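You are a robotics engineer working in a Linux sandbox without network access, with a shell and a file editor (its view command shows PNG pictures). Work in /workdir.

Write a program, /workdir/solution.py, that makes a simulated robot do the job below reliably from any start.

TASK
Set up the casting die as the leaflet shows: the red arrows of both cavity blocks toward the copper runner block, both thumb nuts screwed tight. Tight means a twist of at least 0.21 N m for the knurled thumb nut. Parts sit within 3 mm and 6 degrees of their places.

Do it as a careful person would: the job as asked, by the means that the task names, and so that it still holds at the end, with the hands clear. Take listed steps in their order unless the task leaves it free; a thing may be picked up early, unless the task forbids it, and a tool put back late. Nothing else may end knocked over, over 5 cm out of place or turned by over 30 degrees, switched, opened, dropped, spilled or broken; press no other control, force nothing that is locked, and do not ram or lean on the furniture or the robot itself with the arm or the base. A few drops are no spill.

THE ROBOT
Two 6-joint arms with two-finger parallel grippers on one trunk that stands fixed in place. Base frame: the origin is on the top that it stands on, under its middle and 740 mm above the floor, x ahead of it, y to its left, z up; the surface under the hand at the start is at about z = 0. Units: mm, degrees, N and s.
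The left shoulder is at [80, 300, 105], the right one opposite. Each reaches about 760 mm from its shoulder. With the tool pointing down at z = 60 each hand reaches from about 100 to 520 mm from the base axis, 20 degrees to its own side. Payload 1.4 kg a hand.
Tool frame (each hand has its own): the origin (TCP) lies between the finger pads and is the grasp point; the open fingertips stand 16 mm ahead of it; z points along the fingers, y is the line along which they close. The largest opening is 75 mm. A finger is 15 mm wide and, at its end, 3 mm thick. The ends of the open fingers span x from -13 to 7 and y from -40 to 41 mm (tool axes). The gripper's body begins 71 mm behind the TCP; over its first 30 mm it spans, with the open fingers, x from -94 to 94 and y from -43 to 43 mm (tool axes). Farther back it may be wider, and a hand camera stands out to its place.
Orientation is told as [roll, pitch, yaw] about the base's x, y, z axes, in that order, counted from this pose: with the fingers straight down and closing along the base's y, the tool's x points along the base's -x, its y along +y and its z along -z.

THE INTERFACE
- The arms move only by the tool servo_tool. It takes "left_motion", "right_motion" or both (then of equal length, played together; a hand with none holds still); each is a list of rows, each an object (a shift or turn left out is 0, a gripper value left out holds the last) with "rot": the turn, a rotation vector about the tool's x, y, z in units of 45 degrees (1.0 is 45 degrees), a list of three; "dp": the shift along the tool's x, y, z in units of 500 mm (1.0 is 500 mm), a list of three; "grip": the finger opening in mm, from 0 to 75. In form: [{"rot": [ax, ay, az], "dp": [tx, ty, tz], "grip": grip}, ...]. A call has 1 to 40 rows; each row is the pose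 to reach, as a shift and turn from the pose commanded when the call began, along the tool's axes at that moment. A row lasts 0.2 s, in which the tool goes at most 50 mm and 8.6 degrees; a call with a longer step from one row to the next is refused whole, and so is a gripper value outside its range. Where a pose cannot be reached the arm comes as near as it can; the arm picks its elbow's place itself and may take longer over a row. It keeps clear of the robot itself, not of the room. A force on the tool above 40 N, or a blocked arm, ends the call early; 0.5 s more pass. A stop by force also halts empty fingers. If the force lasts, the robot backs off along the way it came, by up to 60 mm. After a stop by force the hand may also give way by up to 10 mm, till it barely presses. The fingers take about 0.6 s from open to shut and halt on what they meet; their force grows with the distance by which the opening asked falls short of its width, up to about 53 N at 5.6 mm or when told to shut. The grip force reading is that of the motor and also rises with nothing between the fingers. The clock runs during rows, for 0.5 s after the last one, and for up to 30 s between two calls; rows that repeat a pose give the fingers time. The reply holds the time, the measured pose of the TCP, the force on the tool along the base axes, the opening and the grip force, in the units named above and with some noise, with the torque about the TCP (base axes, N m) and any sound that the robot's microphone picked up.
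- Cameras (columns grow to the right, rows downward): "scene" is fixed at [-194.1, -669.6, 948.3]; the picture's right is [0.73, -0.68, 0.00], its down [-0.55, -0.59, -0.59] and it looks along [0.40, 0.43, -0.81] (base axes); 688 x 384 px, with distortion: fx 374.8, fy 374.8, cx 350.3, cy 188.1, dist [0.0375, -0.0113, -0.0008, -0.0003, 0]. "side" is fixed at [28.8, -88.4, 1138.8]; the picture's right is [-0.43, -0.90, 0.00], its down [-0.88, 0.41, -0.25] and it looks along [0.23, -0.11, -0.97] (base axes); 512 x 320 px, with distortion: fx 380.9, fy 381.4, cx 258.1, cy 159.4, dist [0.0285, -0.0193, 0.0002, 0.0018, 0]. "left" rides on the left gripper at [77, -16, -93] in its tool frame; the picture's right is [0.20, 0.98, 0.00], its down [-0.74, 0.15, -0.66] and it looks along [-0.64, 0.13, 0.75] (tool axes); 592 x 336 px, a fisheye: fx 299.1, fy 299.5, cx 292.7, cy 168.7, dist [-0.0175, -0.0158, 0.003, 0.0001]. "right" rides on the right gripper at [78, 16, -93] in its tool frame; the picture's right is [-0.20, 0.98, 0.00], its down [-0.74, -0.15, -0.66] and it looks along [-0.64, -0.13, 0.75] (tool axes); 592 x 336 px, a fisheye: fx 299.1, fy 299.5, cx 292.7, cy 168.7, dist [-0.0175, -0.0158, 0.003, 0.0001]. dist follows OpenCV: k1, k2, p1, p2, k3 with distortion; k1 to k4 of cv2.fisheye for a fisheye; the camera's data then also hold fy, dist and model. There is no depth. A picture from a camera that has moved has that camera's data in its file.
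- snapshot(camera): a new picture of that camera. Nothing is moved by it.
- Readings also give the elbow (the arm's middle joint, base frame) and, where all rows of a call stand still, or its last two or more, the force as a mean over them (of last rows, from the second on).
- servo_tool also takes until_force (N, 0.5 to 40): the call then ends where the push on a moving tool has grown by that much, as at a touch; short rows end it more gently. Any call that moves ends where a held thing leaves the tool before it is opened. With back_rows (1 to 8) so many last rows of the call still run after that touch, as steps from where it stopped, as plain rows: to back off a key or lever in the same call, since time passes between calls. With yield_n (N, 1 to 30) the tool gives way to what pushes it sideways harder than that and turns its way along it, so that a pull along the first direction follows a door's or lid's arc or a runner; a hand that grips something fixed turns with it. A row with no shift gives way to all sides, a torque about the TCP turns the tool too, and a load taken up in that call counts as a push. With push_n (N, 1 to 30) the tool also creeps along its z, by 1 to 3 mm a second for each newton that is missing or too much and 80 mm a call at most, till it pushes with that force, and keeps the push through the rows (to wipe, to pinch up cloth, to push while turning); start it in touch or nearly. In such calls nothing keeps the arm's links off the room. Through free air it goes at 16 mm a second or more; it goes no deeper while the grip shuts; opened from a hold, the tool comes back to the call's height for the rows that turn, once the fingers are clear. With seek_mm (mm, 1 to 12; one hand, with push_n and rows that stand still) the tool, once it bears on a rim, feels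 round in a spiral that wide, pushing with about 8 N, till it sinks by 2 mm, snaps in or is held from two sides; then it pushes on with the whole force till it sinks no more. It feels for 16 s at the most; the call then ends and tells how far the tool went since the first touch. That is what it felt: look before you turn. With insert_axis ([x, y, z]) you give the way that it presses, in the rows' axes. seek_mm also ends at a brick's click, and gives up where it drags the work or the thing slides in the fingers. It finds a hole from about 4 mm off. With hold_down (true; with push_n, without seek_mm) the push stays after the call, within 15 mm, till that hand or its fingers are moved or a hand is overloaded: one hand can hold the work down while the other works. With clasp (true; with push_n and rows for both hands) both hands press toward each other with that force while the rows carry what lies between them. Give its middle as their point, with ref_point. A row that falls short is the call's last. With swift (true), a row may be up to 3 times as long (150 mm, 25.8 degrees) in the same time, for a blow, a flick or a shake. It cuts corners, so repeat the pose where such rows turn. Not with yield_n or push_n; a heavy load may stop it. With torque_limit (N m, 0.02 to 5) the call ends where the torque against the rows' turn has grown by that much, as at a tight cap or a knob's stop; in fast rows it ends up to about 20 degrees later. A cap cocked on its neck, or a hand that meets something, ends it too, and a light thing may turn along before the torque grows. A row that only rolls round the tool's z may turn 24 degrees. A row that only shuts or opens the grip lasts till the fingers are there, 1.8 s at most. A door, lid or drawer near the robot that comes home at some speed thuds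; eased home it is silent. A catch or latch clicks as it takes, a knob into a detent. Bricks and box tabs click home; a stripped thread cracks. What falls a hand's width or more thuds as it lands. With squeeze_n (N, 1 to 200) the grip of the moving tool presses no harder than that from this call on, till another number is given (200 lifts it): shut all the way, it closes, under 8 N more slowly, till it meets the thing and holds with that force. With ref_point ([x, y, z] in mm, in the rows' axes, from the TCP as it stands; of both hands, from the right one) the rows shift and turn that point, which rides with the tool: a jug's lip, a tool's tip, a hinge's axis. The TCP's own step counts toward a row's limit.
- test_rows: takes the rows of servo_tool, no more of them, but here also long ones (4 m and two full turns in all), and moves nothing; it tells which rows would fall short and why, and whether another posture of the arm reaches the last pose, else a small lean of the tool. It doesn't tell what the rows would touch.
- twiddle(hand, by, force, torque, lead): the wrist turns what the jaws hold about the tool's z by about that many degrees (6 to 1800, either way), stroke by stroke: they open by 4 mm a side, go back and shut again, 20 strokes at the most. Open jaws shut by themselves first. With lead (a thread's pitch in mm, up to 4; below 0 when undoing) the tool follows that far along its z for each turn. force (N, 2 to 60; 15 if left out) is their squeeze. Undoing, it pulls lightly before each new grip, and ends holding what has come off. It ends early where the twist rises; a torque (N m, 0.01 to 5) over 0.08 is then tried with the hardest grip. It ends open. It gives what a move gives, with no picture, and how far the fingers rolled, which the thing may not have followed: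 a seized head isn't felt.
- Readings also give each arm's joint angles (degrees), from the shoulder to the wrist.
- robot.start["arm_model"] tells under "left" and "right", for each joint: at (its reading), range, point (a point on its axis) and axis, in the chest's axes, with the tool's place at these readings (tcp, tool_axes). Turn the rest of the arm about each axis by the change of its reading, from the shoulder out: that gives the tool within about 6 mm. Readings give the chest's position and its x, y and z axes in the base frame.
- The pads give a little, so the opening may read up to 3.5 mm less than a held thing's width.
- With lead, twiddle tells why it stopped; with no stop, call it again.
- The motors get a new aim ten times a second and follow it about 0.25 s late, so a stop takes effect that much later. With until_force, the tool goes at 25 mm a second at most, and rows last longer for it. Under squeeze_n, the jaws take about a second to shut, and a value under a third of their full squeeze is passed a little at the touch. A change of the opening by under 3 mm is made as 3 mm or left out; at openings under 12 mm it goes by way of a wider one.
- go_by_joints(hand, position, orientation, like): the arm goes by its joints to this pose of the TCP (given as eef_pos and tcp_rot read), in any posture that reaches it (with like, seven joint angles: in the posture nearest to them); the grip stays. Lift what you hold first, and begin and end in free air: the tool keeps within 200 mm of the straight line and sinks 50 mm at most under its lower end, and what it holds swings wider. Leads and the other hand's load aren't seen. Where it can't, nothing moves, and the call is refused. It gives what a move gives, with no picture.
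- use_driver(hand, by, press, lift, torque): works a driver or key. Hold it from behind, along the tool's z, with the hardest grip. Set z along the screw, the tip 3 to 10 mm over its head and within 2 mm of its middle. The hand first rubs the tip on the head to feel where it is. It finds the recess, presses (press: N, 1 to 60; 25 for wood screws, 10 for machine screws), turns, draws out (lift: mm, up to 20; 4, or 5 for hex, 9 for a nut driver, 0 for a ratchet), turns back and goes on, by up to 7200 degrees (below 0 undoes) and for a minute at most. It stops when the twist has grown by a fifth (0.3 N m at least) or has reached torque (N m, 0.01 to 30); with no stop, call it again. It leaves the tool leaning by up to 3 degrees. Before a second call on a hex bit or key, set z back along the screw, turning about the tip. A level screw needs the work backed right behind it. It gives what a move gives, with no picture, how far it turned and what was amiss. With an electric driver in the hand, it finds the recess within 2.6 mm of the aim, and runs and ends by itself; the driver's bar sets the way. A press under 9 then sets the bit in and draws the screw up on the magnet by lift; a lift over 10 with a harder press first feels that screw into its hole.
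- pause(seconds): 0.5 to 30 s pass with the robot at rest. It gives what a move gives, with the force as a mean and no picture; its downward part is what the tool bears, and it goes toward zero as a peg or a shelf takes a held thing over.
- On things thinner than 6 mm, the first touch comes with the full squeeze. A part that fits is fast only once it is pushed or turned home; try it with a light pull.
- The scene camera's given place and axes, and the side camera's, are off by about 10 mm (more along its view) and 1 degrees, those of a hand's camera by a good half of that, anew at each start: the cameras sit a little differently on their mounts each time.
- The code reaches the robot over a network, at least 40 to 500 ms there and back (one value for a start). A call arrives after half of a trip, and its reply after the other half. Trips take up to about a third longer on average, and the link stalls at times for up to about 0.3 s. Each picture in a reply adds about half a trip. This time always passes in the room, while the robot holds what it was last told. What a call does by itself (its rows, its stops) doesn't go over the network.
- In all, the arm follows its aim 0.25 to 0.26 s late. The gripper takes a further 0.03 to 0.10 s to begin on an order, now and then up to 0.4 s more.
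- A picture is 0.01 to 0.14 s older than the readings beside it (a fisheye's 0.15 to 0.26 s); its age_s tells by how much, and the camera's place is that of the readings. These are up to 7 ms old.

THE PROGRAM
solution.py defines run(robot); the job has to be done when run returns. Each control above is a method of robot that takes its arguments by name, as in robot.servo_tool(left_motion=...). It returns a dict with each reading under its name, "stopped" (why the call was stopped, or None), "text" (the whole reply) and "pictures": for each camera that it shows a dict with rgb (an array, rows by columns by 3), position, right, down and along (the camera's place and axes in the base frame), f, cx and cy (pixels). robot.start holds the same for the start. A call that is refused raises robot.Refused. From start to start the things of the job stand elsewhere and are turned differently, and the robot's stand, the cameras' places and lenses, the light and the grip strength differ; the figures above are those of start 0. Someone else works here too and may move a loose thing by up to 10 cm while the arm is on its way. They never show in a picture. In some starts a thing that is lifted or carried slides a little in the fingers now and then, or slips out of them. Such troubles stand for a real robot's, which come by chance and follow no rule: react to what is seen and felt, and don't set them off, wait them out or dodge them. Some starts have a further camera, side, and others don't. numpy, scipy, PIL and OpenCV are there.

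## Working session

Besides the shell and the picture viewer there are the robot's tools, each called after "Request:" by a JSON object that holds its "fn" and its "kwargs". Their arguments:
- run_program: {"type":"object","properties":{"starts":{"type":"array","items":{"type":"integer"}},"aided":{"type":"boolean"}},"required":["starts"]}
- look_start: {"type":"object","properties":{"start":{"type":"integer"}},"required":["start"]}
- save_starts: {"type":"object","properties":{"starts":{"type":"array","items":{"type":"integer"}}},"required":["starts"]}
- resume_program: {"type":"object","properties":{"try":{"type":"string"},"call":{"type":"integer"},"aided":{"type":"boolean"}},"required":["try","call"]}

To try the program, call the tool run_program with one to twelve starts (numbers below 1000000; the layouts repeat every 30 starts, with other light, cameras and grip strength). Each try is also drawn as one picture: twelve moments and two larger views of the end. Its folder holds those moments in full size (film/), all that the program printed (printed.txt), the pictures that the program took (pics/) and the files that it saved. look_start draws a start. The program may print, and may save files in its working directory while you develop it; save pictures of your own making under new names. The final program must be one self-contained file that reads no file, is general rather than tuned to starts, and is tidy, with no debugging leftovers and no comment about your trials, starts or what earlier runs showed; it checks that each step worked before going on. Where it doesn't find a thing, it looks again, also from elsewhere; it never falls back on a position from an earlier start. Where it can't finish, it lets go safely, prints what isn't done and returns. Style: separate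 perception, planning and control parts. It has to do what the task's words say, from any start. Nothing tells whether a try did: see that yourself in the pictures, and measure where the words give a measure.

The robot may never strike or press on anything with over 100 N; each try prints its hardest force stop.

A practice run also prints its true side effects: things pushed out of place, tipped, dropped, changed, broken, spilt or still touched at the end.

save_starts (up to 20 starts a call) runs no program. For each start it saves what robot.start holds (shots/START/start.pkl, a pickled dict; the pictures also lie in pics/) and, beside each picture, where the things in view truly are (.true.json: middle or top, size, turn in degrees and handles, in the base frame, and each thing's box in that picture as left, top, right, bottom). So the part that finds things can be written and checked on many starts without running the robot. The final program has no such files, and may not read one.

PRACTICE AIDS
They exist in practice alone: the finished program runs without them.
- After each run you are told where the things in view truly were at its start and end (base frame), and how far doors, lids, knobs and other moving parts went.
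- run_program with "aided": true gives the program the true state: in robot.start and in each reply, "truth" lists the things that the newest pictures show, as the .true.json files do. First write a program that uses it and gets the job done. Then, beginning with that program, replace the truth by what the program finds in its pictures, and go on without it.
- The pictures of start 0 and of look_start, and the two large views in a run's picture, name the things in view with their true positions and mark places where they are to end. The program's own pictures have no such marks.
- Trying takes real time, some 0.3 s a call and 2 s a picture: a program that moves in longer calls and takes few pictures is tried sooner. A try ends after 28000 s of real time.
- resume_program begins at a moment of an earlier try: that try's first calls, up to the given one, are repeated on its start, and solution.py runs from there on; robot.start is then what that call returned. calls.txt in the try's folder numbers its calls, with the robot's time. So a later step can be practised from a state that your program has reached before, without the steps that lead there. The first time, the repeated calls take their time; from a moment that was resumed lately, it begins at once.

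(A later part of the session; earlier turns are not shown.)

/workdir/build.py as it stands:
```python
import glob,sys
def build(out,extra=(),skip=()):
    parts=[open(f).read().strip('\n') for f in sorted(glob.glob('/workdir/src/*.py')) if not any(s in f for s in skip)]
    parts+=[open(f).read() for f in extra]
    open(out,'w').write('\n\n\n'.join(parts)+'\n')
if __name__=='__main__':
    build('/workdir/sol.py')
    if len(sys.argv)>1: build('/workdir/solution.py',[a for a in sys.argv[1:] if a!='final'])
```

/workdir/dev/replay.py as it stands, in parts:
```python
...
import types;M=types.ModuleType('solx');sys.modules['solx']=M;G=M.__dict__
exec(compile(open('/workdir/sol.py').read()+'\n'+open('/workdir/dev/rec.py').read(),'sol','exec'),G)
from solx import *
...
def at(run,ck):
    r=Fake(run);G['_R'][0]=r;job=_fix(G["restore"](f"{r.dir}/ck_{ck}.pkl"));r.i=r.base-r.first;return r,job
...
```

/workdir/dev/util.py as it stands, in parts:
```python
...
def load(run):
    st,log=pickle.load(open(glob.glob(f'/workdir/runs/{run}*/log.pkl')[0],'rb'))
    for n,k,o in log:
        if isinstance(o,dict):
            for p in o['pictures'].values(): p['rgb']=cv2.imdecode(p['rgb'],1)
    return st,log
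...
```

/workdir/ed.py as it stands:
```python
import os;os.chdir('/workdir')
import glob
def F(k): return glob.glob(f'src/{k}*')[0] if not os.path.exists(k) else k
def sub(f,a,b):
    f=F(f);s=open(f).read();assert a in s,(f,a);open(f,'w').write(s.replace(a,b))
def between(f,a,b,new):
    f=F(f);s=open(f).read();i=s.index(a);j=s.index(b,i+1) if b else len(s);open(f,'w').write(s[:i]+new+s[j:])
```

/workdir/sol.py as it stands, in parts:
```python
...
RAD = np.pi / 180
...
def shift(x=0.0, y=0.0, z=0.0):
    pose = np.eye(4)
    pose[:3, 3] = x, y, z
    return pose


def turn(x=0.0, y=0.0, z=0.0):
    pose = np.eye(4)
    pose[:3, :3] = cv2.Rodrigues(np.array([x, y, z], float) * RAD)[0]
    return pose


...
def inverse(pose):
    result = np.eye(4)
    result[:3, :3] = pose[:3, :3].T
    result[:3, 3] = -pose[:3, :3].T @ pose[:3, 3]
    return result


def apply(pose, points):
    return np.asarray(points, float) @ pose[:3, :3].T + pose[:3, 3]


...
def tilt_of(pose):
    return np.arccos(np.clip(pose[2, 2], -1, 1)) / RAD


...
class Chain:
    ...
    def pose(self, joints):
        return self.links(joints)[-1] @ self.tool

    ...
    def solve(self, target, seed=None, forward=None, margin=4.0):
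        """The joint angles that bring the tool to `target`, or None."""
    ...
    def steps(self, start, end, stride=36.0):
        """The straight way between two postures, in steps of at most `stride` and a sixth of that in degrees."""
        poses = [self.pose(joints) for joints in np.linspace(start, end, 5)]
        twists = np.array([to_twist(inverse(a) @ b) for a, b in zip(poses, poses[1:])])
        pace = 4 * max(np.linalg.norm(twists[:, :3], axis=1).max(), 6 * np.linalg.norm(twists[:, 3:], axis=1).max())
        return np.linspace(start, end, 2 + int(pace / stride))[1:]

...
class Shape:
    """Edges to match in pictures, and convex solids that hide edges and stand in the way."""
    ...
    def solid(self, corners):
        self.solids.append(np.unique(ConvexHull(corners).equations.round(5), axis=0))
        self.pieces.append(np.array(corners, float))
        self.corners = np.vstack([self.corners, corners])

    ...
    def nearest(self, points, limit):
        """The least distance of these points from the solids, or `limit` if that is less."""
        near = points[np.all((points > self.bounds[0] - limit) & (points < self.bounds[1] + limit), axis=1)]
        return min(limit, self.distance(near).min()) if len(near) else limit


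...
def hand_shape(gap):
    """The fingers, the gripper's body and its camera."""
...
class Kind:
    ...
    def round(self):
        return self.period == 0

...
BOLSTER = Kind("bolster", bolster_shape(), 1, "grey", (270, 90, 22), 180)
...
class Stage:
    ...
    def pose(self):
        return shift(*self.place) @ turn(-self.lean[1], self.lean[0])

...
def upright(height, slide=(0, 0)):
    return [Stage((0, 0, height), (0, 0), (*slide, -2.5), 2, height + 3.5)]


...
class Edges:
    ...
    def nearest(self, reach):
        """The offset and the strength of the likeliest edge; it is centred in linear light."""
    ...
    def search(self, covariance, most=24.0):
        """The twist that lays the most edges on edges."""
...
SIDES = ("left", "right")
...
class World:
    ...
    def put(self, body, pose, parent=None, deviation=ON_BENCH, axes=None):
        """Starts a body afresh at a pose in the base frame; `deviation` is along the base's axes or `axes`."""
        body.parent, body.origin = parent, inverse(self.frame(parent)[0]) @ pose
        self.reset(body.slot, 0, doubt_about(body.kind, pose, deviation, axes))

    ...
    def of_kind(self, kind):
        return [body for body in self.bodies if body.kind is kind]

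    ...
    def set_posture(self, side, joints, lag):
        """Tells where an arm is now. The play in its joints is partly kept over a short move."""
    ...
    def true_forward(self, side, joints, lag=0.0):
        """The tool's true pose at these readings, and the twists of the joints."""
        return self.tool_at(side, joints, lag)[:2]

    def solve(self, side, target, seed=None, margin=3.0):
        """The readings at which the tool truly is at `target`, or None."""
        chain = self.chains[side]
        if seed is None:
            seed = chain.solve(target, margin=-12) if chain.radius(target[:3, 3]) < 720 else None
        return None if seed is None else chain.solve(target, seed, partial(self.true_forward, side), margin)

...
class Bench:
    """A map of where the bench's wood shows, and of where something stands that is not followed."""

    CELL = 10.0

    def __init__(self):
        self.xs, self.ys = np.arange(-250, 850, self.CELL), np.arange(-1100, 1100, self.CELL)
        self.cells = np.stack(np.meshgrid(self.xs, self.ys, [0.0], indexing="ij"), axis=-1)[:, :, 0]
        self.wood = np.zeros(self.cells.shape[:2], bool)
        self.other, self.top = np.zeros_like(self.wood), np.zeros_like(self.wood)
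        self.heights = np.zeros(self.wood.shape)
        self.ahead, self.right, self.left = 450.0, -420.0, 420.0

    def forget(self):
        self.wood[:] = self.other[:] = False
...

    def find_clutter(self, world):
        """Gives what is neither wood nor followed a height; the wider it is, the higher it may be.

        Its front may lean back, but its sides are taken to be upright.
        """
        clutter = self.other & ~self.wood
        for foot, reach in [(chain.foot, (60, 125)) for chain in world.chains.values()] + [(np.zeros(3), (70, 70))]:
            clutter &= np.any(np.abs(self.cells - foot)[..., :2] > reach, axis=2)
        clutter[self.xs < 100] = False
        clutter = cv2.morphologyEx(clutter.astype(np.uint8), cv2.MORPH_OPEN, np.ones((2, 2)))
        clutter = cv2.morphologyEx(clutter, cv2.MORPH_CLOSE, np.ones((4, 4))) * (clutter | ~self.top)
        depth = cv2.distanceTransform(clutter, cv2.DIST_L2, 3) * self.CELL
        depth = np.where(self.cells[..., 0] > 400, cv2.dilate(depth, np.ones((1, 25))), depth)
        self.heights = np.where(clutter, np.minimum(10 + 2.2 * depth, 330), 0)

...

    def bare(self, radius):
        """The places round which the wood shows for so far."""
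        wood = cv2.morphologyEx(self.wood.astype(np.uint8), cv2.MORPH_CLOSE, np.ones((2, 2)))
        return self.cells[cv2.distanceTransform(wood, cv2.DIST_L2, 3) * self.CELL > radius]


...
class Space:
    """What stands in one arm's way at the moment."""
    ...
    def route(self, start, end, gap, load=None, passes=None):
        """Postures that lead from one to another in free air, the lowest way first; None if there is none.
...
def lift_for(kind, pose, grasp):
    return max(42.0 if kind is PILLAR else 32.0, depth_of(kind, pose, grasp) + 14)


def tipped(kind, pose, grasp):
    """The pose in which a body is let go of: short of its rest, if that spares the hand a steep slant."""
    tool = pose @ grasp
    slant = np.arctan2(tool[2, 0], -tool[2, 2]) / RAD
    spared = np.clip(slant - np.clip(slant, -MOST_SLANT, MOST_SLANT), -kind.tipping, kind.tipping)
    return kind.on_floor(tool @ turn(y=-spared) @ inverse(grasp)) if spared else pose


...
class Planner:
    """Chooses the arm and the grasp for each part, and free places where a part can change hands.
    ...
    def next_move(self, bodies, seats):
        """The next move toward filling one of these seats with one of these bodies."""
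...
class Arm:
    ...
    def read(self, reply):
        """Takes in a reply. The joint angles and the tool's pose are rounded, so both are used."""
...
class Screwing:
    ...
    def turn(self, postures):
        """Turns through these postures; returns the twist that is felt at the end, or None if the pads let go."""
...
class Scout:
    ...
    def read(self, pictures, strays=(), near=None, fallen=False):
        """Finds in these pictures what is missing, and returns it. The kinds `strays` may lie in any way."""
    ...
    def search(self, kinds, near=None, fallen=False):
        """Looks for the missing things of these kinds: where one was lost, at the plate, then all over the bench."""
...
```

View /workdir/v/g.png

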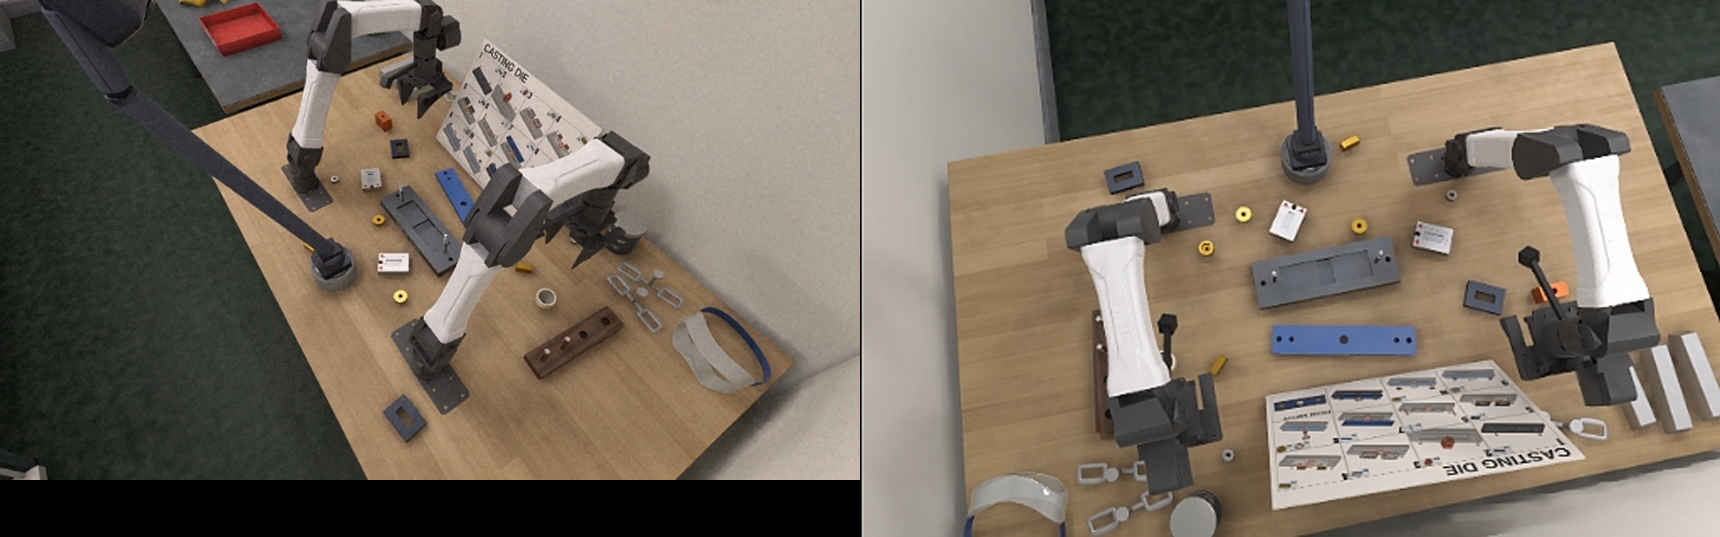

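View /workdir/v/f.png

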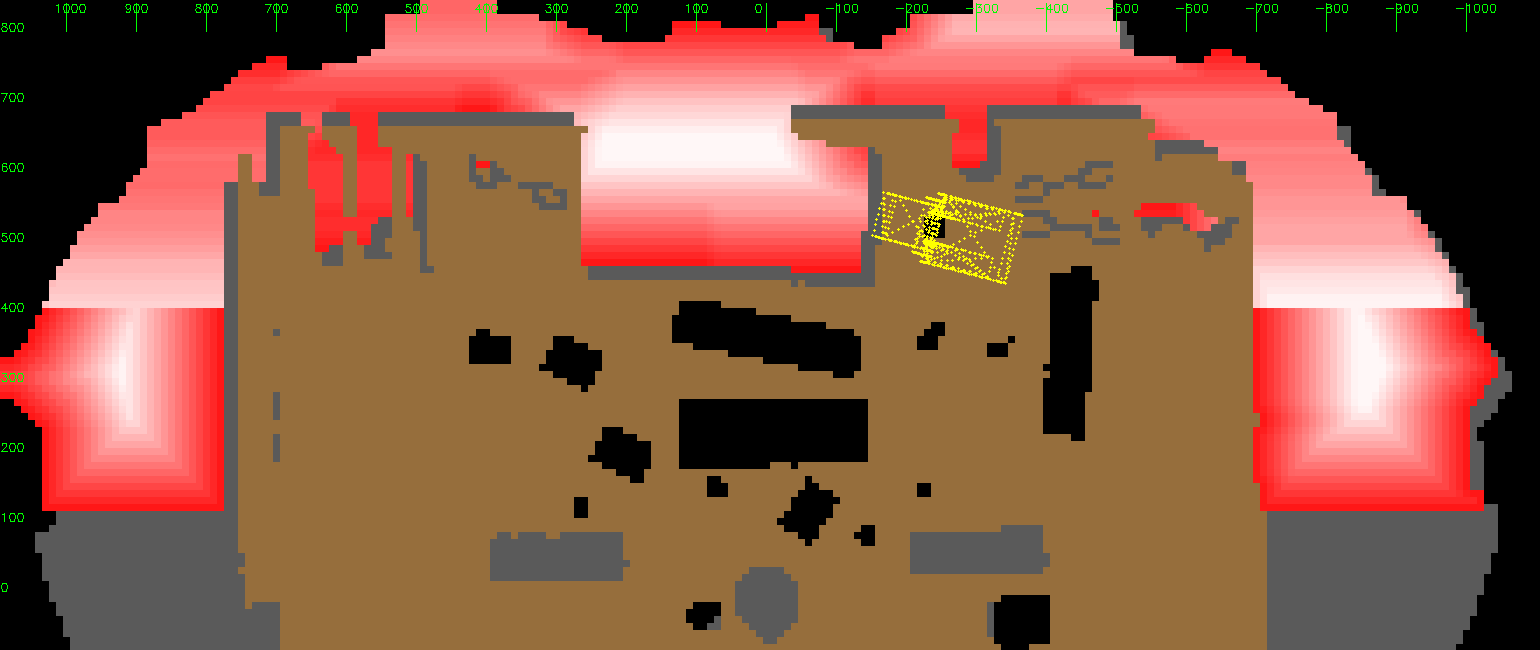

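```bash
cd /workdir; export OMP_NUM_THREADS=1; cat > t103.py <<'E'
import json,cv2,numpy as np
np.set_printoptions(precision=0,suppress=True)
def ray(s,c,u):
    d=json.load(open(f'shots/{s}/pics/000_{c}.json'))
    K=np.array([[d['f'],0,d['cx']],[0,d.get('fy',d['f']),d['cy']],[0,0,1]])
    x=cv2.undistortPoints(np.array([[u]],float),K,np.array(d['dist']))[0,0]
    v=np.array(d['right'])*x[0]+np.array(d['down'])*x[1]+np.array(d['along'])
    return np.array(d['position']),v/np.linalg.norm(v)
def tri(a,b):
    t=np.linalg.lstsq(np.c_[a[1],-b[1]],b[0]-a[0],rcond=None)[0];return a[0]+t[0]*a[1],b[0]+t[1]*b[1]
S=lambda u:ray(23,'scene',np.array(u)/1.25);D=lambda u:ray(23,'side',(np.array(u)-(860,0))/1.68)
print('top left',tri(S((485,41)),D((1584,459))))
print('bottom left',tri(S((436,139)),D((1491,360))))
z=tri(S((485,41)),D((1584,459)))[1][2]
def onz(r,z): return r[0]+r[1]*(z-r[0][2])/r[1][2]
print('top right',onz(D((1274,506)),z),'bottom right',onz(D((1265,395)),0),onz(D((1491,360)),0))
E
python3 t103.py; cat dev/virt.py; cat src/22_shapes.py | sed -n '/^def hand_shape/,/^def mast/p;/^def mast/,$p'; cat src/62_hand.py
```

```text
top left (array([614., 262., 231.]), array([615., 260., 231.]))
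bottom left (array([458., 265., -25.]), array([459., 263., -26.]))
top right [ 591. -170.  231.] bottom right [ 439. -164.    0.] [459. 254.   0.]
import time
def _short(k): return k.name.split()[-1][:3] if 'block' not in k.name else k.name[:3]
def virtual(W,B,parked,P,steps,hands=None,verbose=False):
    out=[]
    for seats in steps:
        for i in range(9):
            free=[x for x in seats if not x.body];bodies=[b for b in W.of_kind(seats[0].kind) if not b.fitted]
            if not free or not bodies: break
            t1=time.process_time()
            try: m=P.next_move(bodies,free)
            except Trouble: out.append('FAIL '+seats[0].kind.name+str([W.pose(b)[:2,3].round() for b in bodies])+f'({time.process_time()-t1:.0f}s)');break
            t1=time.process_time()-t1;k=m.body.kind
            sp=Space(W,B,m.side,m.body,parked);pose=W.pose(m.body);g=m.goal@m.spin
            q0=W.solve(m.side,shift(z=lift_for(k,pose,m.grasp))@pose@m.grasp)
            q1=W.solve(m.side,(m.goal@shift(*m.seat.lane[0])@m.spin if m.seat else shift(z=lift_for(k,g,m.grasp))@tipped(k,g,m.grasp))@m.grasp)
            r=sp.route(q0,q1,m.width,(k.shape,inverse(m.grasp))) if q0 is not None and q1 is not None else None
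            r0=Space(W,B,m.side,None,parked).route(parked[m.side],q0,m.opening) if q0 is not None else None
            pitch=180-tilt_of(pose@m.grasp)
            if verbose or r is None or r0 is None or not m.seat or pitch>25 or m.cost>13 or m.body.fitted:
                out.append(f"{_short(k)}:{m.side[0]}p{pitch:.0f}c{m.cost:.0f}s{m.strain:.0f}"+('' if m.seat else f'R{tilt_of(m.goal):.0f}')+('T' if m.body.fitted else '')+('A' if m.askew else '')+('NOROUTE' if r is None else '')+('NOGO' if r0 is None else '')+(f'({t1:.0f}s)' if t1>6 else ''))
            W.put(m.body,m.goal)
            for x in seats:
                if x.body is m.body: x.body=None
            if m.seat: m.seat.body=m.body;m.body.fitted=True
        else: out.append('LOOP')
    return ' '.join(out)
def hand_shape(gap):
    """The fingers, the gripper's body and its camera."""
    shape = Shape()
    for corners in finger_shape(gap, (0, 0, 0)).pieces[:-1]:
        shape.solid(corners)
    shape.box(-94, 20, -50, 50, -140, -71)
    shape.box(20, 36, -40, 40, -140, -76)
    shape.solid([(x, y, z) for y in (-32, 32) for x, z in ((20, -140), (20, -110), (84, -81), (102, -99), (86, -118))])
    return shape


def mast_shape():
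def mast_shape():
    shape = Shape()
    shape.drum(60, 0, 60)
    shape.drum(42, 60, 115)
    shape.solid([(*(30 * heading(angle) + (x, 0)), z)
                 for angle in range(0, 360, 45) for x, z in ((0, 115), (-120, 600))])
    return shape


FOOT_PLATE = np.array([36, 100])    # half its size


def trunk_shape(feet):
    """The robot's mast and the feet of its arms."""
    shape = mast_shape()
    for x, y, _ in feet:
        shape.box(x - FOOT_PLATE[0], x + FOOT_PLATE[0], y - FOOT_PLATE[1], y + FOOT_PLATE[1], 0, 6)
        shape.drum(36, 0, 120, x, y)
    return shape
# ======================================================================================
# Control: one hand
# ======================================================================================

NUDGED = np.array([1.5, 1.5, 0.05, 0.05, 0.05, 1.5])
MISPLACED = np.array([8, 8, 0, 0, 0, 8])
IN_HAND = np.array([1.2, 0.3, 1.2, 0.7, 2.5, 0.7])
HELD_ASKEW = np.array([2.5, 1.0, 2.0, 5, 5, 6])


class Hand:
    """An arm with its camera: it looks, takes parts and puts them down."""

    def __init__(self, arm, world, eyes, bench):
        self.arm, self.side, self.world, self.eyes, self.bench = arm, arm.side, world, eyes, bench
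        self.load, self.held_gap, self.taken_from = None, 0.0, None

    def sync(self):
        self.world.set_posture(self.side, *self.arm.posture)

    def picture(self):
        data = self.arm.robot.snapshot(camera=self.side)["pictures"][self.side]
        picture = Picture(data, self.side, self.arm.posture, self.arm.gap)
        self.eyes.enter(picture)
        return picture

    def look(self, *bodies):
        """Takes a picture and follows these bodies in it, and those round them."""
        self.last = self.picture()
        eye = self.world.camera(self.side)[0][:3, 3]
        others = [body for body in self.world.bodies
                  if body not in bodies and length(self.world.pose(body)[:3, 3] - eye) < 260 + body.kind.size[0] / 2]
        self.last.shown = self.eyes.follow(self.last, [*others, *bodies])
        return self.last.shown

    def make_sure_of(self, body):
        if not self.look(body).get(body, True) and not body.fitted:
            self.world.shake(body, MISPLACED)
            if not self.eyes.follow(self.last, [body]).get(body):
                raise Trouble(f"the {body.kind.name} isn't where it was", body)

    def posture_for(self, tool, near=True):
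        """The posture for a pose of the tool; at a joint's limit the tool leans a little."""
        seed = self.arm.goal if near else None
        for lean, angle in [(0, 0), *itertools.product((2, 4, 7), range(0, 360, 45))]:
            joints = self.world.solve(self.side, tool @ turn(*lean * heading(angle)), seed, margin=1.0)
            if joints is not None:
                return joints
        raise Barred(f"the {self.side} arm can't reach a pose")

    def holding(self, pose):
        """The tool's pose at which the load is at this pose."""
        return pose @ inverse(self.world.pose(self.load)) @ self.world.pose(self.side)

    @property
    def carried(self):
        """The load's shape and its pose in the hand, or None."""
        return self.load and (self.load.kind.shape, inverse(self.holding(np.eye(4))))

    def check(self, finished):
        self.sync()
        if self.load and self.arm.gap < self.held_gap - 4:
            body, self.load = self.load, None
            self.arm.bear(0.0)
            raise Trouble(f"the {body.kind.name} slipped out of the hand", body)
        if not finished:
            raise Trouble(f"the {self.side} arm was stopped: {self.arm.reply['stopped']}")

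    def open_to(self, opening):
        """Sets the empty fingers to an opening. Where it is cramped, the hand rises before they spread."""
        arm = self.arm
        if not self.load and abs(opening - arm.gap) > 3.5:
            room = min(Space(self.world, self.bench, self.side).room(arm.goal, opening))
            if opening > arm.gap and (room < 8 or arm.near_itself(arm.goal)):
                self.fly(raised(arm.goal, 0.5))
            self.check(arm.grip(opening))

    def way_to(self, joints, opening=None):
        """The corners of a free way to a posture, or None. The robot's guard goes by the opening at a move's start."""
        arm = self.arm
        arm.realign()
        if opening and arm.near_itself(joints):
            self.open_to(opening)
        return Space(self.world, self.bench, self.side).route(
            arm.goal, joints, max(arm.gap, opening or 0), self.carried,
            passes=lambda corners: not arm.test(arm.path_by(corners))[0])

    def fly(self, joints, opening=None, corners=None):
        corners = corners or self.way_to(joints, opening)
        if corners is None:
            raise Barred(f"there is no free way for the {self.side} arm")
        self.check(self.arm.travel(corners, opening))
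        self.arm.realign()

    def ease(self, *tools, **manner):
        """Goes slowly through these poses of the tool, in straight lines."""
        corners, start = [], self.world.true_forward(self.side, self.arm.goal)[0]
        for tool in tools:
            twist = to_twist(inverse(start) @ tool)
            count = 1 + int(max(length(twist[:3]) / 15, length(twist[3:]) / 2.5))
            corners += [self.posture_for(start @ from_twist(twist * (k + 1) / count)) for k in range(count)]
            start = tool
        self.check(self.arm.creep(corners, **manner))

    def settle(self, *tools, stride=3.0, shake=1.9):
        """Like `ease`, for a pose in free air; what the arm then lacks tells how much it droops."""
        self.ease(*tools, stride=stride, shake=shake, fading=18)
        self.arm.learn()

    def take(self, move):
        """Grips the move's body and lifts it."""
        world, body, kind = self.world, move.body, move.body.kind
        depth, lift = (measure(kind, world.pose(body), move.grasp) for measure in (depth_of, lift_for))

        def above(height):
            return shift(z=height) @ world.pose(body) @ move.grasp

        self.fly(self.posture_for(above(lift), near=False), move.opening)
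        world.shake(body, IN_SEAT if body.fitted else NUDGED)
        self.make_sure_of(body)
        self.settle(above(depth + 9), stride=4)
        self.make_sure_of(body)
        body.handled = True
        for tries, shake in enumerate((1.9, 1.9, 2.2, 2.6, 2.6)):
            self.settle(above(0), shake=shake)
            self.look(body)
            miss = to_twist(inverse(above(0)) @ world.pose(self.side))
            if np.all(np.abs(miss[:3]) < np.array([1.2, 2.0, 1.5]) * (1 + 0.5 * (tries > 1))):
                break
        if np.any(np.abs(miss[:3]) > (3.5, 4.5, 3.5)):
            raise Trouble(f"the {self.side} hand doesn't get to the {kind.name}")
        self.check(self.arm.grip(0))
        if not move.holds_at(self.arm.gap):
            raise Trouble(f"the fingers closed to {self.arm.gap} mm on the {kind.name}", None if body.fitted else body)
        lifted, tool, self.taken_from = above(lift), world.pose(self.side), world.pose(body)
        world.put(body, tool @ from_twist(-miss * (1, 0, 1, 0, 1, 0)) @ inverse(move.grasp), self.side,
                  HELD_ASKEW if move.askew else IN_HAND, tool)
        self.load, self.held_gap = body, self.arm.gap
        self.arm.bear(kind.weight, inverse(move.spin @ move.grasp)[:3, 3])
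        self.ease(lifted, stride=3, fading=2)

    def see_load(self, *others):
        """Looks where the load is in the hand; it may have slid. As it is surely there, a faint match will do."""
        load = self.load
        if not (self.look(load, *others).get(load, True) or self.eyes.follow(self.last, [load], 1.35).get(load)):
            raise Trouble(f"the {load.kind.name} isn't seen in the hand")

    def release(self):
        """Takes all strain off the load and lets go of it where it stands."""
        self.arm.bear(0.0)
        self.arm.goal = self.arm.joints.copy()
        self.check(self.arm.creep([], shake=1.4, fading=5))
        self.check(self.arm.grip(self.arm.gap + 10))
        self.load = None

    def back_off(self):
        """After a trouble: eases an empty grip and rises straight up till the hand is in free air."""
        self.sync()
        if np.abs(self.arm.joints - self.arm.goal).max() > 2.5:
            self.arm.goal = self.arm.joints.copy()
        if not self.load and self.arm.squeeze > 3:
            self.arm.grip(self.arm.gap + 11)
        space = Space(self.world, self.bench, self.side)
        start = self.world.pose(self.side)
        for height in range(0, 100, 10):
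            joints = self.world.solve(self.side, shift(z=height) @ start, self.arm.goal, margin=1.0)
            if joints is None:
                height -= 10
                break
            if min(space.room(joints, self.arm.gap, self.carried)) > 16:
                break
        for aside in [(0, 0), *(10 * heading(angle) for angle in range(0, 360, 45))] if height > 0 else []:
            with contextlib.suppress(Barred):
                return self.ease(shift(*aside, height) @ start, stride=3, fading=2)

    def put_down(self, move):
        """Sets the load on the bench; returns whether it has surely come to rest as planned."""
        body, goal = self.load, move.goal @ move.spin
        aim = tipped(body.kind, goal, move.grasp)
        lift = shift(z=lift_for(body.kind, goal, move.grasp))
        self.fly(self.posture_for(self.holding(lift @ aim), near=False))
        seen = self.look(body).get(body, True)
        self.ease(self.holding(aim), push=2 * DOWN, fading=0, stay=2)
        off = (self.world.pose(body) - aim)[:2, 3]
        self.release()
        self.world.put(body, body.kind.on_floor(shift(*off) @ move.goal), None, ON_BENCH * (0.3, 0.3, 1, 1, 1, 0.5))
        self.ease(lift @ self.world.pose(self.side), stride=4, fading=2)
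        body.trust = 1.0
        return self.look(body).get(body, True) and seen and aim is goal and not move.askew and not toppled(move.goal)
```

```bash
cd /workdir; export OMP_NUM_THREADS=1; python3 - <<'E'
import glob,re,collections
L=collections.defaultdict(list)
for d in sorted(glob.glob('runs/0[45]*')):
    cks=sorted(int(m[1]) for f in glob.glob(d+'/ck_*.pkl') if (m:=re.search(r'ck_(\d+)\.pkl',f)))
    if cks and cks[0]<200: L[int(d.split('start')[1])%30].append(d[5:].replace('_start',':')+f'/{cks[0]}')
for k in range(30): print(k,L[k])
E
cat dev/rec.py; cat src/00_head.py; cat src/60_arm.py
```

```text
0 ['043:60/77', '048:150/91', '051:210/90']
1 ['047:121/82', '048:151/82', '051:211/82']
2 ['043:62/72', '045:92/84', '047:122/84', '048:152/83', '051:212/84']
3 ['042:63/80', '043:63/80', '047:123/91', '048:153/91', '051:213/91']
4 ['043:94/123', '045:124/89', '048:154/89', '051:214/89', '053:244/89']
5 ['047:125/89', '048:155/89', '051:215/89', '053:245/89']
6 ['042:66/78', '043:66/77', '048:156/77', '051:216/77', '053:246/77']
7 ['047:127/85', '048:157/85', '051:217/85', '053:247/85']
8 ['042:68/74', '045:98/85', '049:188/85', '053:248/85']
9 ['042:69/73', '048:159/81', '053:249/81']
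10 ['043:70/88', '045:100/93', '047:130/93', '053:250/93']
11 ['047:131/80', '048:161/80']
12 ['043:72/77', '049:192/77', '053:252/77']
13 ['045:103/79', '048:163/80']
14 ['042:74/74', '043:74/70', '047:134/81', '051:1004/81']
15 ['043:75/77', '049:195/86', '053:255/90']
16 ['042:76/76', '049:196/87']
17 ['042:77/72', '048:167/84']
18 ['045:108/81', '047:138/85']
19 ['045:109/78', '049:199/78']
20 ['042:80/72', '043:80/70', '049:200/79', '051:1010/78']
21 ['047:141/77']
22 ['042:82/72', '045:112/81', '047:142/79']
23 ['043:83/80', '045:113/82', '049:203/82', '053:263/82']
24 ['042:84/79', '049:204/92']
25 ['045:115/97', '049:205/97']
26 ['042:86/79', '049:206/84']
27 ['042:87/79', '043:87/78', '049:207/78']
28 ['045:118/79', '049:208/79']
29 ['045:119/90', '047:149/90']
import pickle as _pk, time as _tm, traceback as _tb, zlib as _zl, io as _io
np.set_printoptions(precision=2,suppress=True,linewidth=200)
class _Rec:
    def __init__(s,robot):
        s._r=robot;s.start=robot.start;s.Refused=robot.Refused;s.log=[];s.base=0
    def __getattr__(s,name):
        f=getattr(s._r,name)
        def g(**kw):
            try: o=f(**kw)
            except s.Refused as e:
                s.log.append((name,kw,str(e)));raise
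            c=dict(o);c['pictures']={k:{a:(b if a!='rgb' else cv2.imencode('.png',b)[1]) for a,b in p.items()} for k,p in o.get('pictures',{}).items()}
            s.log.append((name,kw,c));return o
        return g
_R=[None]
class _P(_pk.Pickler):
    def persistent_id(s,o):
        if isinstance(o,_Rec): return ('robot',0)
        if isinstance(o,Picture): return ('none',0)
        if isinstance(o,Kind): return ('g',[k for k,v in globals().items() if v is o and k.isupper()][0])
        if isinstance(o,type) and globals().get(o.__name__) is o and o.__module__==Kind.__module__: return ('g',o.__name__)
class _U(_pk.Unpickler):
    def persistent_load(s,p): return _R[0] if p[0]=='robot' else None if p[0]=='none' else globals()[p[1]]
def save(obj,name):
    n=_R[0].base+len(_R[0].log) if _R[0] else 0
    with open(f'ck_{name}.pkl','wb') as f: _P(f).dump((n,obj))
    return n
def restore(path):
    d=open(path,'rb').read();n,obj=_U(_io.BytesIO(d if d[0]==128 else _zl.decompress(d))).load()
    if _R[0]: _R[0].base=n
    return obj
def draw(hand,name,bodies,scale=2):
    p=hand.last;im=cv2.resize(p.rgb[...,::-1].astype(np.uint8),None,fx=scale,fy=scale,interpolation=cv2.INTER_CUBIC)
    for b in bodies:
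        v=hand.world.view(hand.side,b)[0]
        if v[2,3]<10: continue
        for u in Edges(p,b.kind.shape,v,hand.eyes.blockers(p,v,b.kind,b)).pixels: cv2.circle(im,tuple(np.round(((u+.5)*scale-.5)*16).astype(int).tolist()),14,(0,255,0),-1,cv2.LINE_AA,4)
    cv2.imwrite(f'my_{name}.png',im)
_run=globals().get('run')
def run(robot):
    r=_R[0]=_Rec(robot);t=_tm.process_time()
    try: _run(r)
    except Exception: _tb.print_exc()
    finally:
        _pk.dump((robot.start,r.log),open('log.pkl','wb'));print('cpu',round(_tm.process_time()-t),'calls',r.base+len(r.log))
"""Sets up the casting die as the leaflet shows, with two soft-jointed arms and their hand cameras.

The file has these parts:
  geometry    poses and twists
  models      the shapes of the parts and of the hand, the arm's kinematics
  perception  finding things in pictures; one filter that holds their places and the arms' errors
  planning    grasps, free paths and places to put a part down
  control     moving the arms in spite of their friction, gripping, fitting and screwing
  job         the leaflet's steps, each one checked

Units are mm, degrees and N. Poses are 4 x 4 matrices; a twist is a shift and a rotation vector.
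"""
import contextlib
import itertools
import re
from dataclasses import dataclass, replace
from functools import cached_property, lru_cache, partial

import cv2
import numpy as np
from scipy.spatial import ConvexHull, KDTree
from scipy.spatial.distance import cdist
from scipy.spatial.transform import Rotation


class Trouble(Exception):
    """A step did not go as planned; `lost` is a body whose place is no longer known."""
    gravity = 1.0

    def __init__(self, message, lost=None):
        super().__init__(message)
        self.lost = lost


class Barred(Trouble):
    """There is no room for a move, or the robot's guard against meeting itself doesn't allow it."""
    gravity = 0.25


class Baffled(Trouble):
    """There is no plan, unless a fresh look shows that things lie otherwise."""
    gravity = 2.0


class Stuck(Trouble):
    """A trouble that another try would not mend."""
# ======================================================================================
# Control: one arm
# ======================================================================================

DITHER = np.array([0.55, 1.25, -1.05, 0.7, 0.9, 0.85])
DROOP = np.array([0.0, 0.22, 0.15, 0, 0, 0])
STIFFNESS = np.array([80, 80, 80, 10, 10, 10]) * RAD    # N m a degree
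JOINT_FRICTION_TORQUE = 0.06                            # what the reading shows of it in a roll, N m
FULL_SQUEEZE = 200
MOST_ROWS = 40
DOWN = np.array([0.0, 0.0, -1.0])


class Arm:
    """Plays joint paths through servo_tool and keeps track of what was commanded.

    `aim` is the last command and `goal` the readings that it was meant to bring about. They differ
    by how far the joints give way to the load's `weight`, to a `push`, and by their `droop`.
    After a move that fell short the arm is `adrift`: its last command is known only roughly.
    """

    def __init__(self, robot, side):
        self.robot, self.side = robot, side
        self.chain = Chain(robot.start, side)
        self.read(robot.start)
        self.aim, self.goal, self.droop = self.joints.copy(), self.joints.copy(), DROOP.copy()
        self.push, self.adrift = np.zeros(3), False
        self.tested = []
        self.bear(0.0)

    def call(self, control, **arguments):
        try:
            self.read(getattr(self.robot, control)(**arguments))
        except self.robot.Refused as refusal:
            self.goal = self.joints.copy()
            raise Trouble(f"a move of the {self.side} arm was refused: {refusal}") from refusal

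    def read(self, reply):
        """Takes in a reply. The joint angles and the tool's pose are rounded, so both are used."""
        joints = np.array(reply[f"{self.side}_joint angles"])[MOVING_JOINTS]
        self.reading = shift(*reply[f"{self.side}_eef_pos"])
        self.reading[:3, :3] = Rotation.from_euler("xyz", reply[f"{self.side}_tcp_rot"], degrees=True).as_matrix()
        self.reading = self.reading @ TOOL_DOWN
        pose, twists = self.chain.forward(joints)
        weights = np.array([0.5, 0.5, 0.5, 1, 1, 1])
        design = np.vstack([adjoint(inverse(pose)) @ twists * weights[:, None], np.eye(6)])
        misfit = np.concatenate([to_twist(inverse(pose) @ self.reading) * weights, np.zeros(6)])
        self.joints = joints + np.linalg.lstsq(design, misfit, rcond=None)[0]
        self.gap, self.squeeze = reply[f"{self.side}_finger_gap"], reply[f"{self.side}_finger_force"]
        self.torque, self.reply = reply[f"{self.side}_ft_torque"], reply

    @property
    def posture(self):
        """The joint angles, and how far each trails its command."""
        return self.joints.copy(), self.goal - self.joints

    def bear(self, weight, point=(0, 0, 0)):
        """Tells about what the load weighs, and where its foot is in the tool's frame."""
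        self.weight, self.weight_doubt, self.point = weight, (0.3 * weight) ** 2, point

    def give(self, joints, force):
        """How far the joints give way to a force on the load."""
        pose, twists = self.chain.forward(joints)
        moments = twists[:3] / RAD + np.cross(twists[3:].T, apply(pose, self.point)).T
        return force @ moments / 1000 / STIFFNESS

    def command_for(self, joints, push):
        return joints - self.droop + self.give(joints, push - self.weight * DOWN)

    def learn(self):
        """Puts what the arm lacks after coming to rest in free air down to its load and its droop."""
        lack, pattern = self.joints - self.goal, self.give(self.joints, DOWN)
        gain = pattern / (0.25 * FRICTION_LAG) ** 2
        self.weight_doubt /= 1 + self.weight_doubt * gain @ pattern
        more = self.weight_doubt * gain @ lack
        self.weight += more
        self.droop += 0.2 * (lack - more * pattern)

    def jump(self, joints):
        """Goes by go_by_joints, after which the commanded pose is known again."""
        aim = joints - DROOP + self.give(joints, -self.weight * DOWN)
        target = self.chain.pose(aim)
        angles = Rotation.from_matrix((target @ TOOL_DOWN)[:3, :3]).as_euler("xyz", degrees=True)
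        self.call("go_by_joints", hand=self.side, position=target[:3, 3].tolist(), orientation=angles.tolist(),
                  like=np.insert(aim, 2, 0.0).tolist())
        self.aim, self.goal, self.droop = aim, np.array(joints), DROOP.copy()
        self.push, self.adrift = np.zeros(3), False

    def realign(self):
        """To be called in free air. That a command was cut short may show only in where the arm comes to rest."""
        slack = FRICTION_LAG + 1.1 + 0.4 * np.abs(self.give(self.goal, self.weight * DOWN))
        if self.adrift or np.any(np.abs(self.joints - self.goal) > slack) or np.abs(self.droop - DROOP).max() > 0.55:
            with contextlib.suppress(Trouble):
                self.jump(self.goal)

    def rows(self, path, grip=None):
        start, twists = inverse(self.chain.pose(self.aim)), [np.zeros(6)]
        for joints in path:
            twist = to_twist(start @ self.chain.pose(joints))
            if length(twist[3:] - twists[-1][3:]) > 180:
                twist[3:] *= 1 - 360 / length(twist[3:])
            twists.append(twist)
        extra = {} if grip is None else {"grip": float(np.clip(grip, 0, OPEN))}
        return [{"dp": (twist[:3] / 500).tolist(), "rot": (twist[3:] / 45).tolist(), **extra} for twist in twists[1:]]

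    def near_itself(self, joints):
        """Whether the robot's guard against meeting itself may be in the way at a posture."""
        place = self.chain.pose(joints)[:2, 3]
        return joints[2] > 112 or length(place) < 200 or length(place - self.chain.foot[:2] * (1, -1)) < 330

    def test(self, path):
        """The indices of the rows that would fall short, and whether the last one can't be reached at all."""
        if not any(map(self.near_itself, path)):
            return [], False
        picked = np.unique(np.linspace(0, len(path) - 1, MOST_ROWS).round().astype(int))
        text = self.robot.test_rows(**{f"{self.side}_motion": self.rows(np.array(path)[picked])})["text"]
        short = re.search(r"short: row ([\d, ]+)", text)
        return [picked[int(number) - 1] for number in re.findall(r"\d+", short[1])] if short else [], "no clear" in text

    def known_hampering(self, joints, gap):
        """What the guard is known to cost at a posture with the fingers this far open, or None."""
        costs = (cost for other, width, cost in self.tested
                 if np.abs(other - joints).max() < 1.5 and abs(width - gap) < 4)
        return next(costs, None) if self.near_itself(joints) else 0.0

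    def hampering(self, joints):
        """What the guard costs at a posture with the fingers as they are: 0, some if it cuts the tremor, or inf."""
        cost = self.known_hampering(joints, self.gap)
        if cost is None:
            way = [raised(self.aim, 0.5), *np.linspace(raised(self.aim, 1), raised(joints, 1), 12),
                   *(raised(joints, share) for share in (0.7, 0.4, 0.2, 0.1))]
            wide, narrow = ([joints + size * DITHER, joints, joints - size * DITHER, joints] for size in (2.5, 1.1))
            short, barred = self.test([self.command_for(row, np.zeros(3)) for row in way + narrow + wide])
            astray = short and short[0] < len(way) - 3
            cost = np.inf if barred or (short and not astray and short[0] < len(way + narrow)) else 2.0 * bool(short)
            self.tested.append((joints, self.gap, cost))
        return cost

    def play(self, path, grip=None, **options):
        """Commands these postures, one a row unless that is too far; returns whether all of them were played."""
        path = [joints for start, end in zip([self.aim, *path], path) for joints in self.chain.steps(start, end, 49)]
        for first in range(0, len(path), MOST_ROWS):
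            piece = path[first:first + MOST_ROWS]
            self.call("servo_tool", **{f"{self.side}_motion": self.rows(piece, grip)}, **options)
            if self.reply["stopped"]:
                self.aim, self.goal = self.joints.copy(), self.joints.copy()
                return False
            if "out of reach" in self.reply["text"]:
                self.aim, self.goal, self.adrift = self.command_for(self.joints, self.push), self.joints.copy(), True
                raise Barred(f"the {self.side} arm fell short of a pose")
            self.aim = np.array(piece[-1])
        return True

    def play_any(self, paths, goal, push, grip, **options):
        """Plays the first of these paths to a goal that the robot would finish."""
        for path in paths:
            short, barred = self.test(path)
            if barred:
                break
            if not short:
                self.goal, self.push = np.array(goal), np.array(push, float)
                return self.play(path, grip, **options)
        raise Barred(f"the {self.side} arm would meet the robot itself")

    def path_by(self, corners, push=(0, 0, 0), stride=30):
        """The commands for going briskly by these postures; each joint is led by as much as friction holds it."""
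        path = []
        for start, end in zip([self.goal, *corners], corners):
            lead = np.clip((end - start) / 0.5, -1, 1) * FRICTION_LAG * 0.9
            path += [self.command_for(joints, np.array(push)) + lead for joints in self.chain.steps(start, end, stride)]
        return path + path[-1:] * 4

    def travel(self, corners, grip=None, push=(0, 0, 0), stride=30):
        return self.play_any([self.path_by(corners, push, stride)], corners[-1], push, grip)

    def creep(self, corners, stride=2.5, shake=1.7, fading=12, push=(0, 0, 0), stay=0, grip=None, **options):
        """Goes slowly by these postures while a small tremor, which fades at the end, undoes the friction.

        Meanwhile the push changes to `push`; then the tremor goes on for `stay` rows.
        """
        path, goal = [], [self.goal, *corners][-1]
        for start, end in zip([self.goal, *corners], corners):
            path += list(self.chain.steps(start, end, stride))
        path += [goal] * max(int(length(self.push - push) / 1.5) + 1 - len(path), 0)
        path = [self.command_for(*row) for row in zip(path, np.linspace(self.push, push, len(path) + 1)[1:])]
        still = np.zeros(3 if 0 < fading < 8 else 1)
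        sizes = np.concatenate([np.full(len(path) + stay, shake), np.linspace(shake, 0.6, fading), still])
        path += path[-1:] * (len(sizes) - len(path))
        signs = (-1) ** np.arange(len(sizes))
        tremors = (np.outer(np.minimum(sizes, most) * signs, DITHER) for most in (shake, 1.3, 0.8, 0))
        return self.play_any((path + tremor for tremor in tremors), goal, push, grip, **options)

    def grip(self, opening, squeeze=FULL_SQUEEZE):
        return self.play([self.aim] * 2, opening, squeeze_n=squeeze)
```

```bash
cd /workdir; export OMP_NUM_THREADS=1; cp sol.py /tmp/sol_old.py; cp -r src src_053; python3 - <<'E'
from ed import *
sub('00','import numpy as np\n','import numpy as np\nfrom scipy import ndimage\n')
sub('39','''    CELL = 10.0
''','''    CELL = 10.0
    LEVELS = np.arange(0, 400, CELL)
    BERTH = 14.0    # kept from the middle of a cell that something fills
''')
sub('39','''        self.heights = np.zeros(self.wood.shape)
''','''        self.distances = None
''')
between('39','    def find_clutter','    def bare','''    def heights(self, world):
        """Gives what is neither wood nor followed a height; the wider it is, the higher it may be.

        Its front may lean back all the way, but its sides are taken to be upright.
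        """
        clutter = self.other & ~self.wood
        for foot, reach in [(chain.foot, (60, 125)) for chain in world.chains.values()] + [(np.zeros(3), (70, 70))]:
            clutter &= np.any(np.abs(self.cells - foot)[..., :2] > reach, axis=2)
        clutter[self.xs < 100] = False
        clutter = ndimage.binary_opening(clutter, np.ones((2, 2)))
        clutter |= ndimage.binary_closing(clutter, np.ones((4, 4))) & ~self.top
        depth = ndimage.distance_transform_edt(clutter, self.CELL)
        far = self.xs > 400
        depth[far] = ndimage.maximum_filter1d(depth[far], 25, axis=1)
        for _ in range(6):
            depth[far] = np.maximum(depth[far], 1.07 * np.roll(depth, 1, axis=0)[far])
        return np.where(clutter, np.minimum(2.0 * depth, 330), 0)

    def find_clutter(self, world):
        """Works out how far each place over the bench is from what isn't followed."""
        filled = self.LEVELS < self.heights(world)[..., None]
        if filled.any():
            outside, inside = (ndimage.distance_transform_edt(mask, self.CELL) for mask in (~filled, filled))
            self.distances = (outside - inside - self.BERTH).astype(np.float32)

    def room(self, points):
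        """How far points are from the walls behind and beside the bench, and from unknown things on it."""
        room = min(self.ahead - points[:, 0].max(), points[:, 1].min() - self.right, self.left - points[:, 1].max()) + 10
        if self.distances is None:
            return room
        places = (points - self.cells[0, 0]).T / self.CELL
        return min(room, ndimage.map_coordinates(self.distances, places, order=1, mode="nearest").min())

''')
E
grep -n "bench\.\(index\|heights\)" src/*.py; python3 build.py; python3 lint.py | grep -v foreign
cat > t104.py <<'E'
"""virtual job on real maps; least true distance to the leaflet"""
import sys,os,time
OLD=os.environ.get('OLD')
src=open('/workdir/dev/replay.py').read()
if OLD: src=src.replace('/workdir/sol.py','/tmp/sol_old.py')
exec(src)
from scipy import ndimage
RUNS='051:210/90 051:211/82 051:212/84 051:213/91 053:244/89 053:245/89 053:246/77 053:247/85 053:248/85 053:249/81 053:250/93 048:161/80 053:252/77 048:163/80 051:1004/81 053:255/90 049:196/87 048:167/84 047:138/85 049:199/78 051:1010/78 047:141/77 047:142/79 053:263/82 049:204/92 049:205/97 049:206/84 049:207/78 049:208/79 047:149/90'.split()
def load(i):
    run,ck=RUNS[i].split('/');r,job=at(run.replace(':','_start'),ck);job=job[0] if isinstance(job,tuple) else job
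    B=job.scout.bench;W=job.world
    if not OLD: del B.heights;B.distances=None;B.find_clutter(W)
    return job,W,B
def wedge(B,W):
    c=ndimage.binary_opening(B.other&~B.wood,np.ones((3,3)));c[B.xs<380]=False
    bo=W.pose(W.of_kind(BOLSTER)[0])[:3,3];c[B.xs>bo[0]+330]=False
    lab,n=ndimage.label(ndimage.binary_opening(c,np.ones((5,15))));k=np.argmax([(lab==i).sum()*(abs(B.cells[lab==i][:,1].mean())<250) for i in range(1,n+1)])+1
    P=B.cells[lab==k][:,:2];ys=np.unique(P[:,1])[2:-2];fr=np.array([P[P[:,1]==y,0].min()-5 for y in ys]);a,b=np.polyfit(ys,fr,1)
    Q=P[P[:,0]<a*P[:,1]+b+50];lo,hi=Q[:,1].min()-5,Q[:,1].max()+5;y0=(lo+hi)/2
    T=shift(a*y0+b,y0,0)@turn(z=-np.arctan(a)/RAD);S=Shape();S.solid([(x,y,z) for y in (-212,212) for x,z in ((0,0),(150,258),(160,258),(160,0))])
    return S,T,hi-lo
def _short(k): return k.name.split()[-1][:3] if 'block' not in k.name else k.name[:3]
def one(i):
    job,W,B=load(i);parked=job.scout.parked;S,T,wd=wedge(B,W);Ti=inverse(T);t=time.process_time()
    for s in SIDES: W.set_posture(s,parked[s],np.zeros(6))
    P=Planner(W,B,parked,lambda *a:0.);out=[];total=0
    def near(side,q,r,gap):
        if r is None: return 99
        ch=W.chains[side];cs=[q]+list(r);return min(S.nearest(apply(Ti@W.true_forward(side,j)[0],hand_shape(2*round(gap/2)).probes),99) for a,b in zip(cs,cs[1:]) for j in [a,*ch.steps(a,b,15)])
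    for seats in W.steps:
        for _ in range(9):
            free=[x for x in seats if not x.body];bodies=[b for b in W.of_kind(seats[0].kind) if not b.fitted]
            if not free or not bodies: break
            try: m=P.next_move(bodies,free)
            except Trouble: out.append('FAIL '+seats[0].kind.name+str([W.pose(b)[:2,3].round() for b in bodies]));break
            k=m.body.kind;sp=Space(W,B,m.side,m.body,parked);pose=W.pose(m.body);g=m.goal@m.spin;total+=m.cost
            q0=W.solve(m.side,shift(z=lift_for(k,pose,m.grasp))@pose@m.grasp);qd=W.solve(m.side,pose@m.grasp)
            q1=W.solve(m.side,(m.goal@shift(*m.seat.lane[0])@m.spin if m.seat else shift(z=lift_for(k,g,m.grasp))@tipped(k,g,m.grasp))@m.grasp)
            r=sp.route(q0,q1,m.width,(k.shape,inverse(m.grasp))) if q0 is not None and q1 is not None else None
            r0=Space(W,B,m.side,None,parked).route(parked[m.side],q0,m.opening) if q0 is not None else None
            d=min(near(m.side,parked[m.side],r0,m.opening),near(m.side,q0,r,m.width),near(m.side,q0,[qd],m.opening));pitch=180-tilt_of(pose@m.grasp)
            if r is None or r0 is None or not m.seat or m.cost>13 or d<25:
                out.append(f"{_short(k)}:{m.side[0]}p{pitch:.0f}c{m.cost:.0f}"+('' if m.seat else 'R')+('A' if m.askew else '')+('NOROUTE' if r is None else '')+('NOGO' if r0 is None else '')+(f'<{d:.0f}>' if d<25 else ''))
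            W.put(m.body,m.goal)
            for x in seats:
                if x.body is m.body: x.body=None
            if m.seat: m.seat.body=m.body;m.body.fitted=True
        else: out.append('LOOP')
    return f"{i} {time.process_time()-t:.0f}s x{T[0,3]:.0f} y{T[1,3]:.0f} w{wd:.0f} sum{total:.0f} "+' '.join(out)
def safe(i):
    try: return one(i)
    except Exception as e:
        import traceback;return f'{i} '+traceback.format_exc()[-300:]
if __name__=='__main__':
    for i in map(int,sys.argv[1:]): print(safe(i),flush=True)
E
(OLD=1 python3 t104.py 23 0 1 > /tmp/o.out 2>&1 &) ; timeout 500 python3 t104.py 23 0 1; sleep 5; cat /tmp/o.out
```

```text
undefined set()
unused {'run'}
attrs never read set()
long 1 lines 3239
23 58s x445 y50 w410 sum191 cor:lp30c23R cov:rp10c14 was:rp37c31R
0 40s x490 y-125 w420 sum135 cop:lp0c10R cov:rp20c15 pla:rp0c8<24>
1 42s x517 y-65 w420 sum129 
23 58s x445 y50 w410 sum190 cor:lp30c23R cov:rp10c14 was:rp10c10<-2> was:rp37c31R
0 39s x490 y-125 w420 sum134 cop:lp0c10R cov:rp20c15 pla:rp0c7<24>
1 41s x517 y-65 w420 sum128 
```

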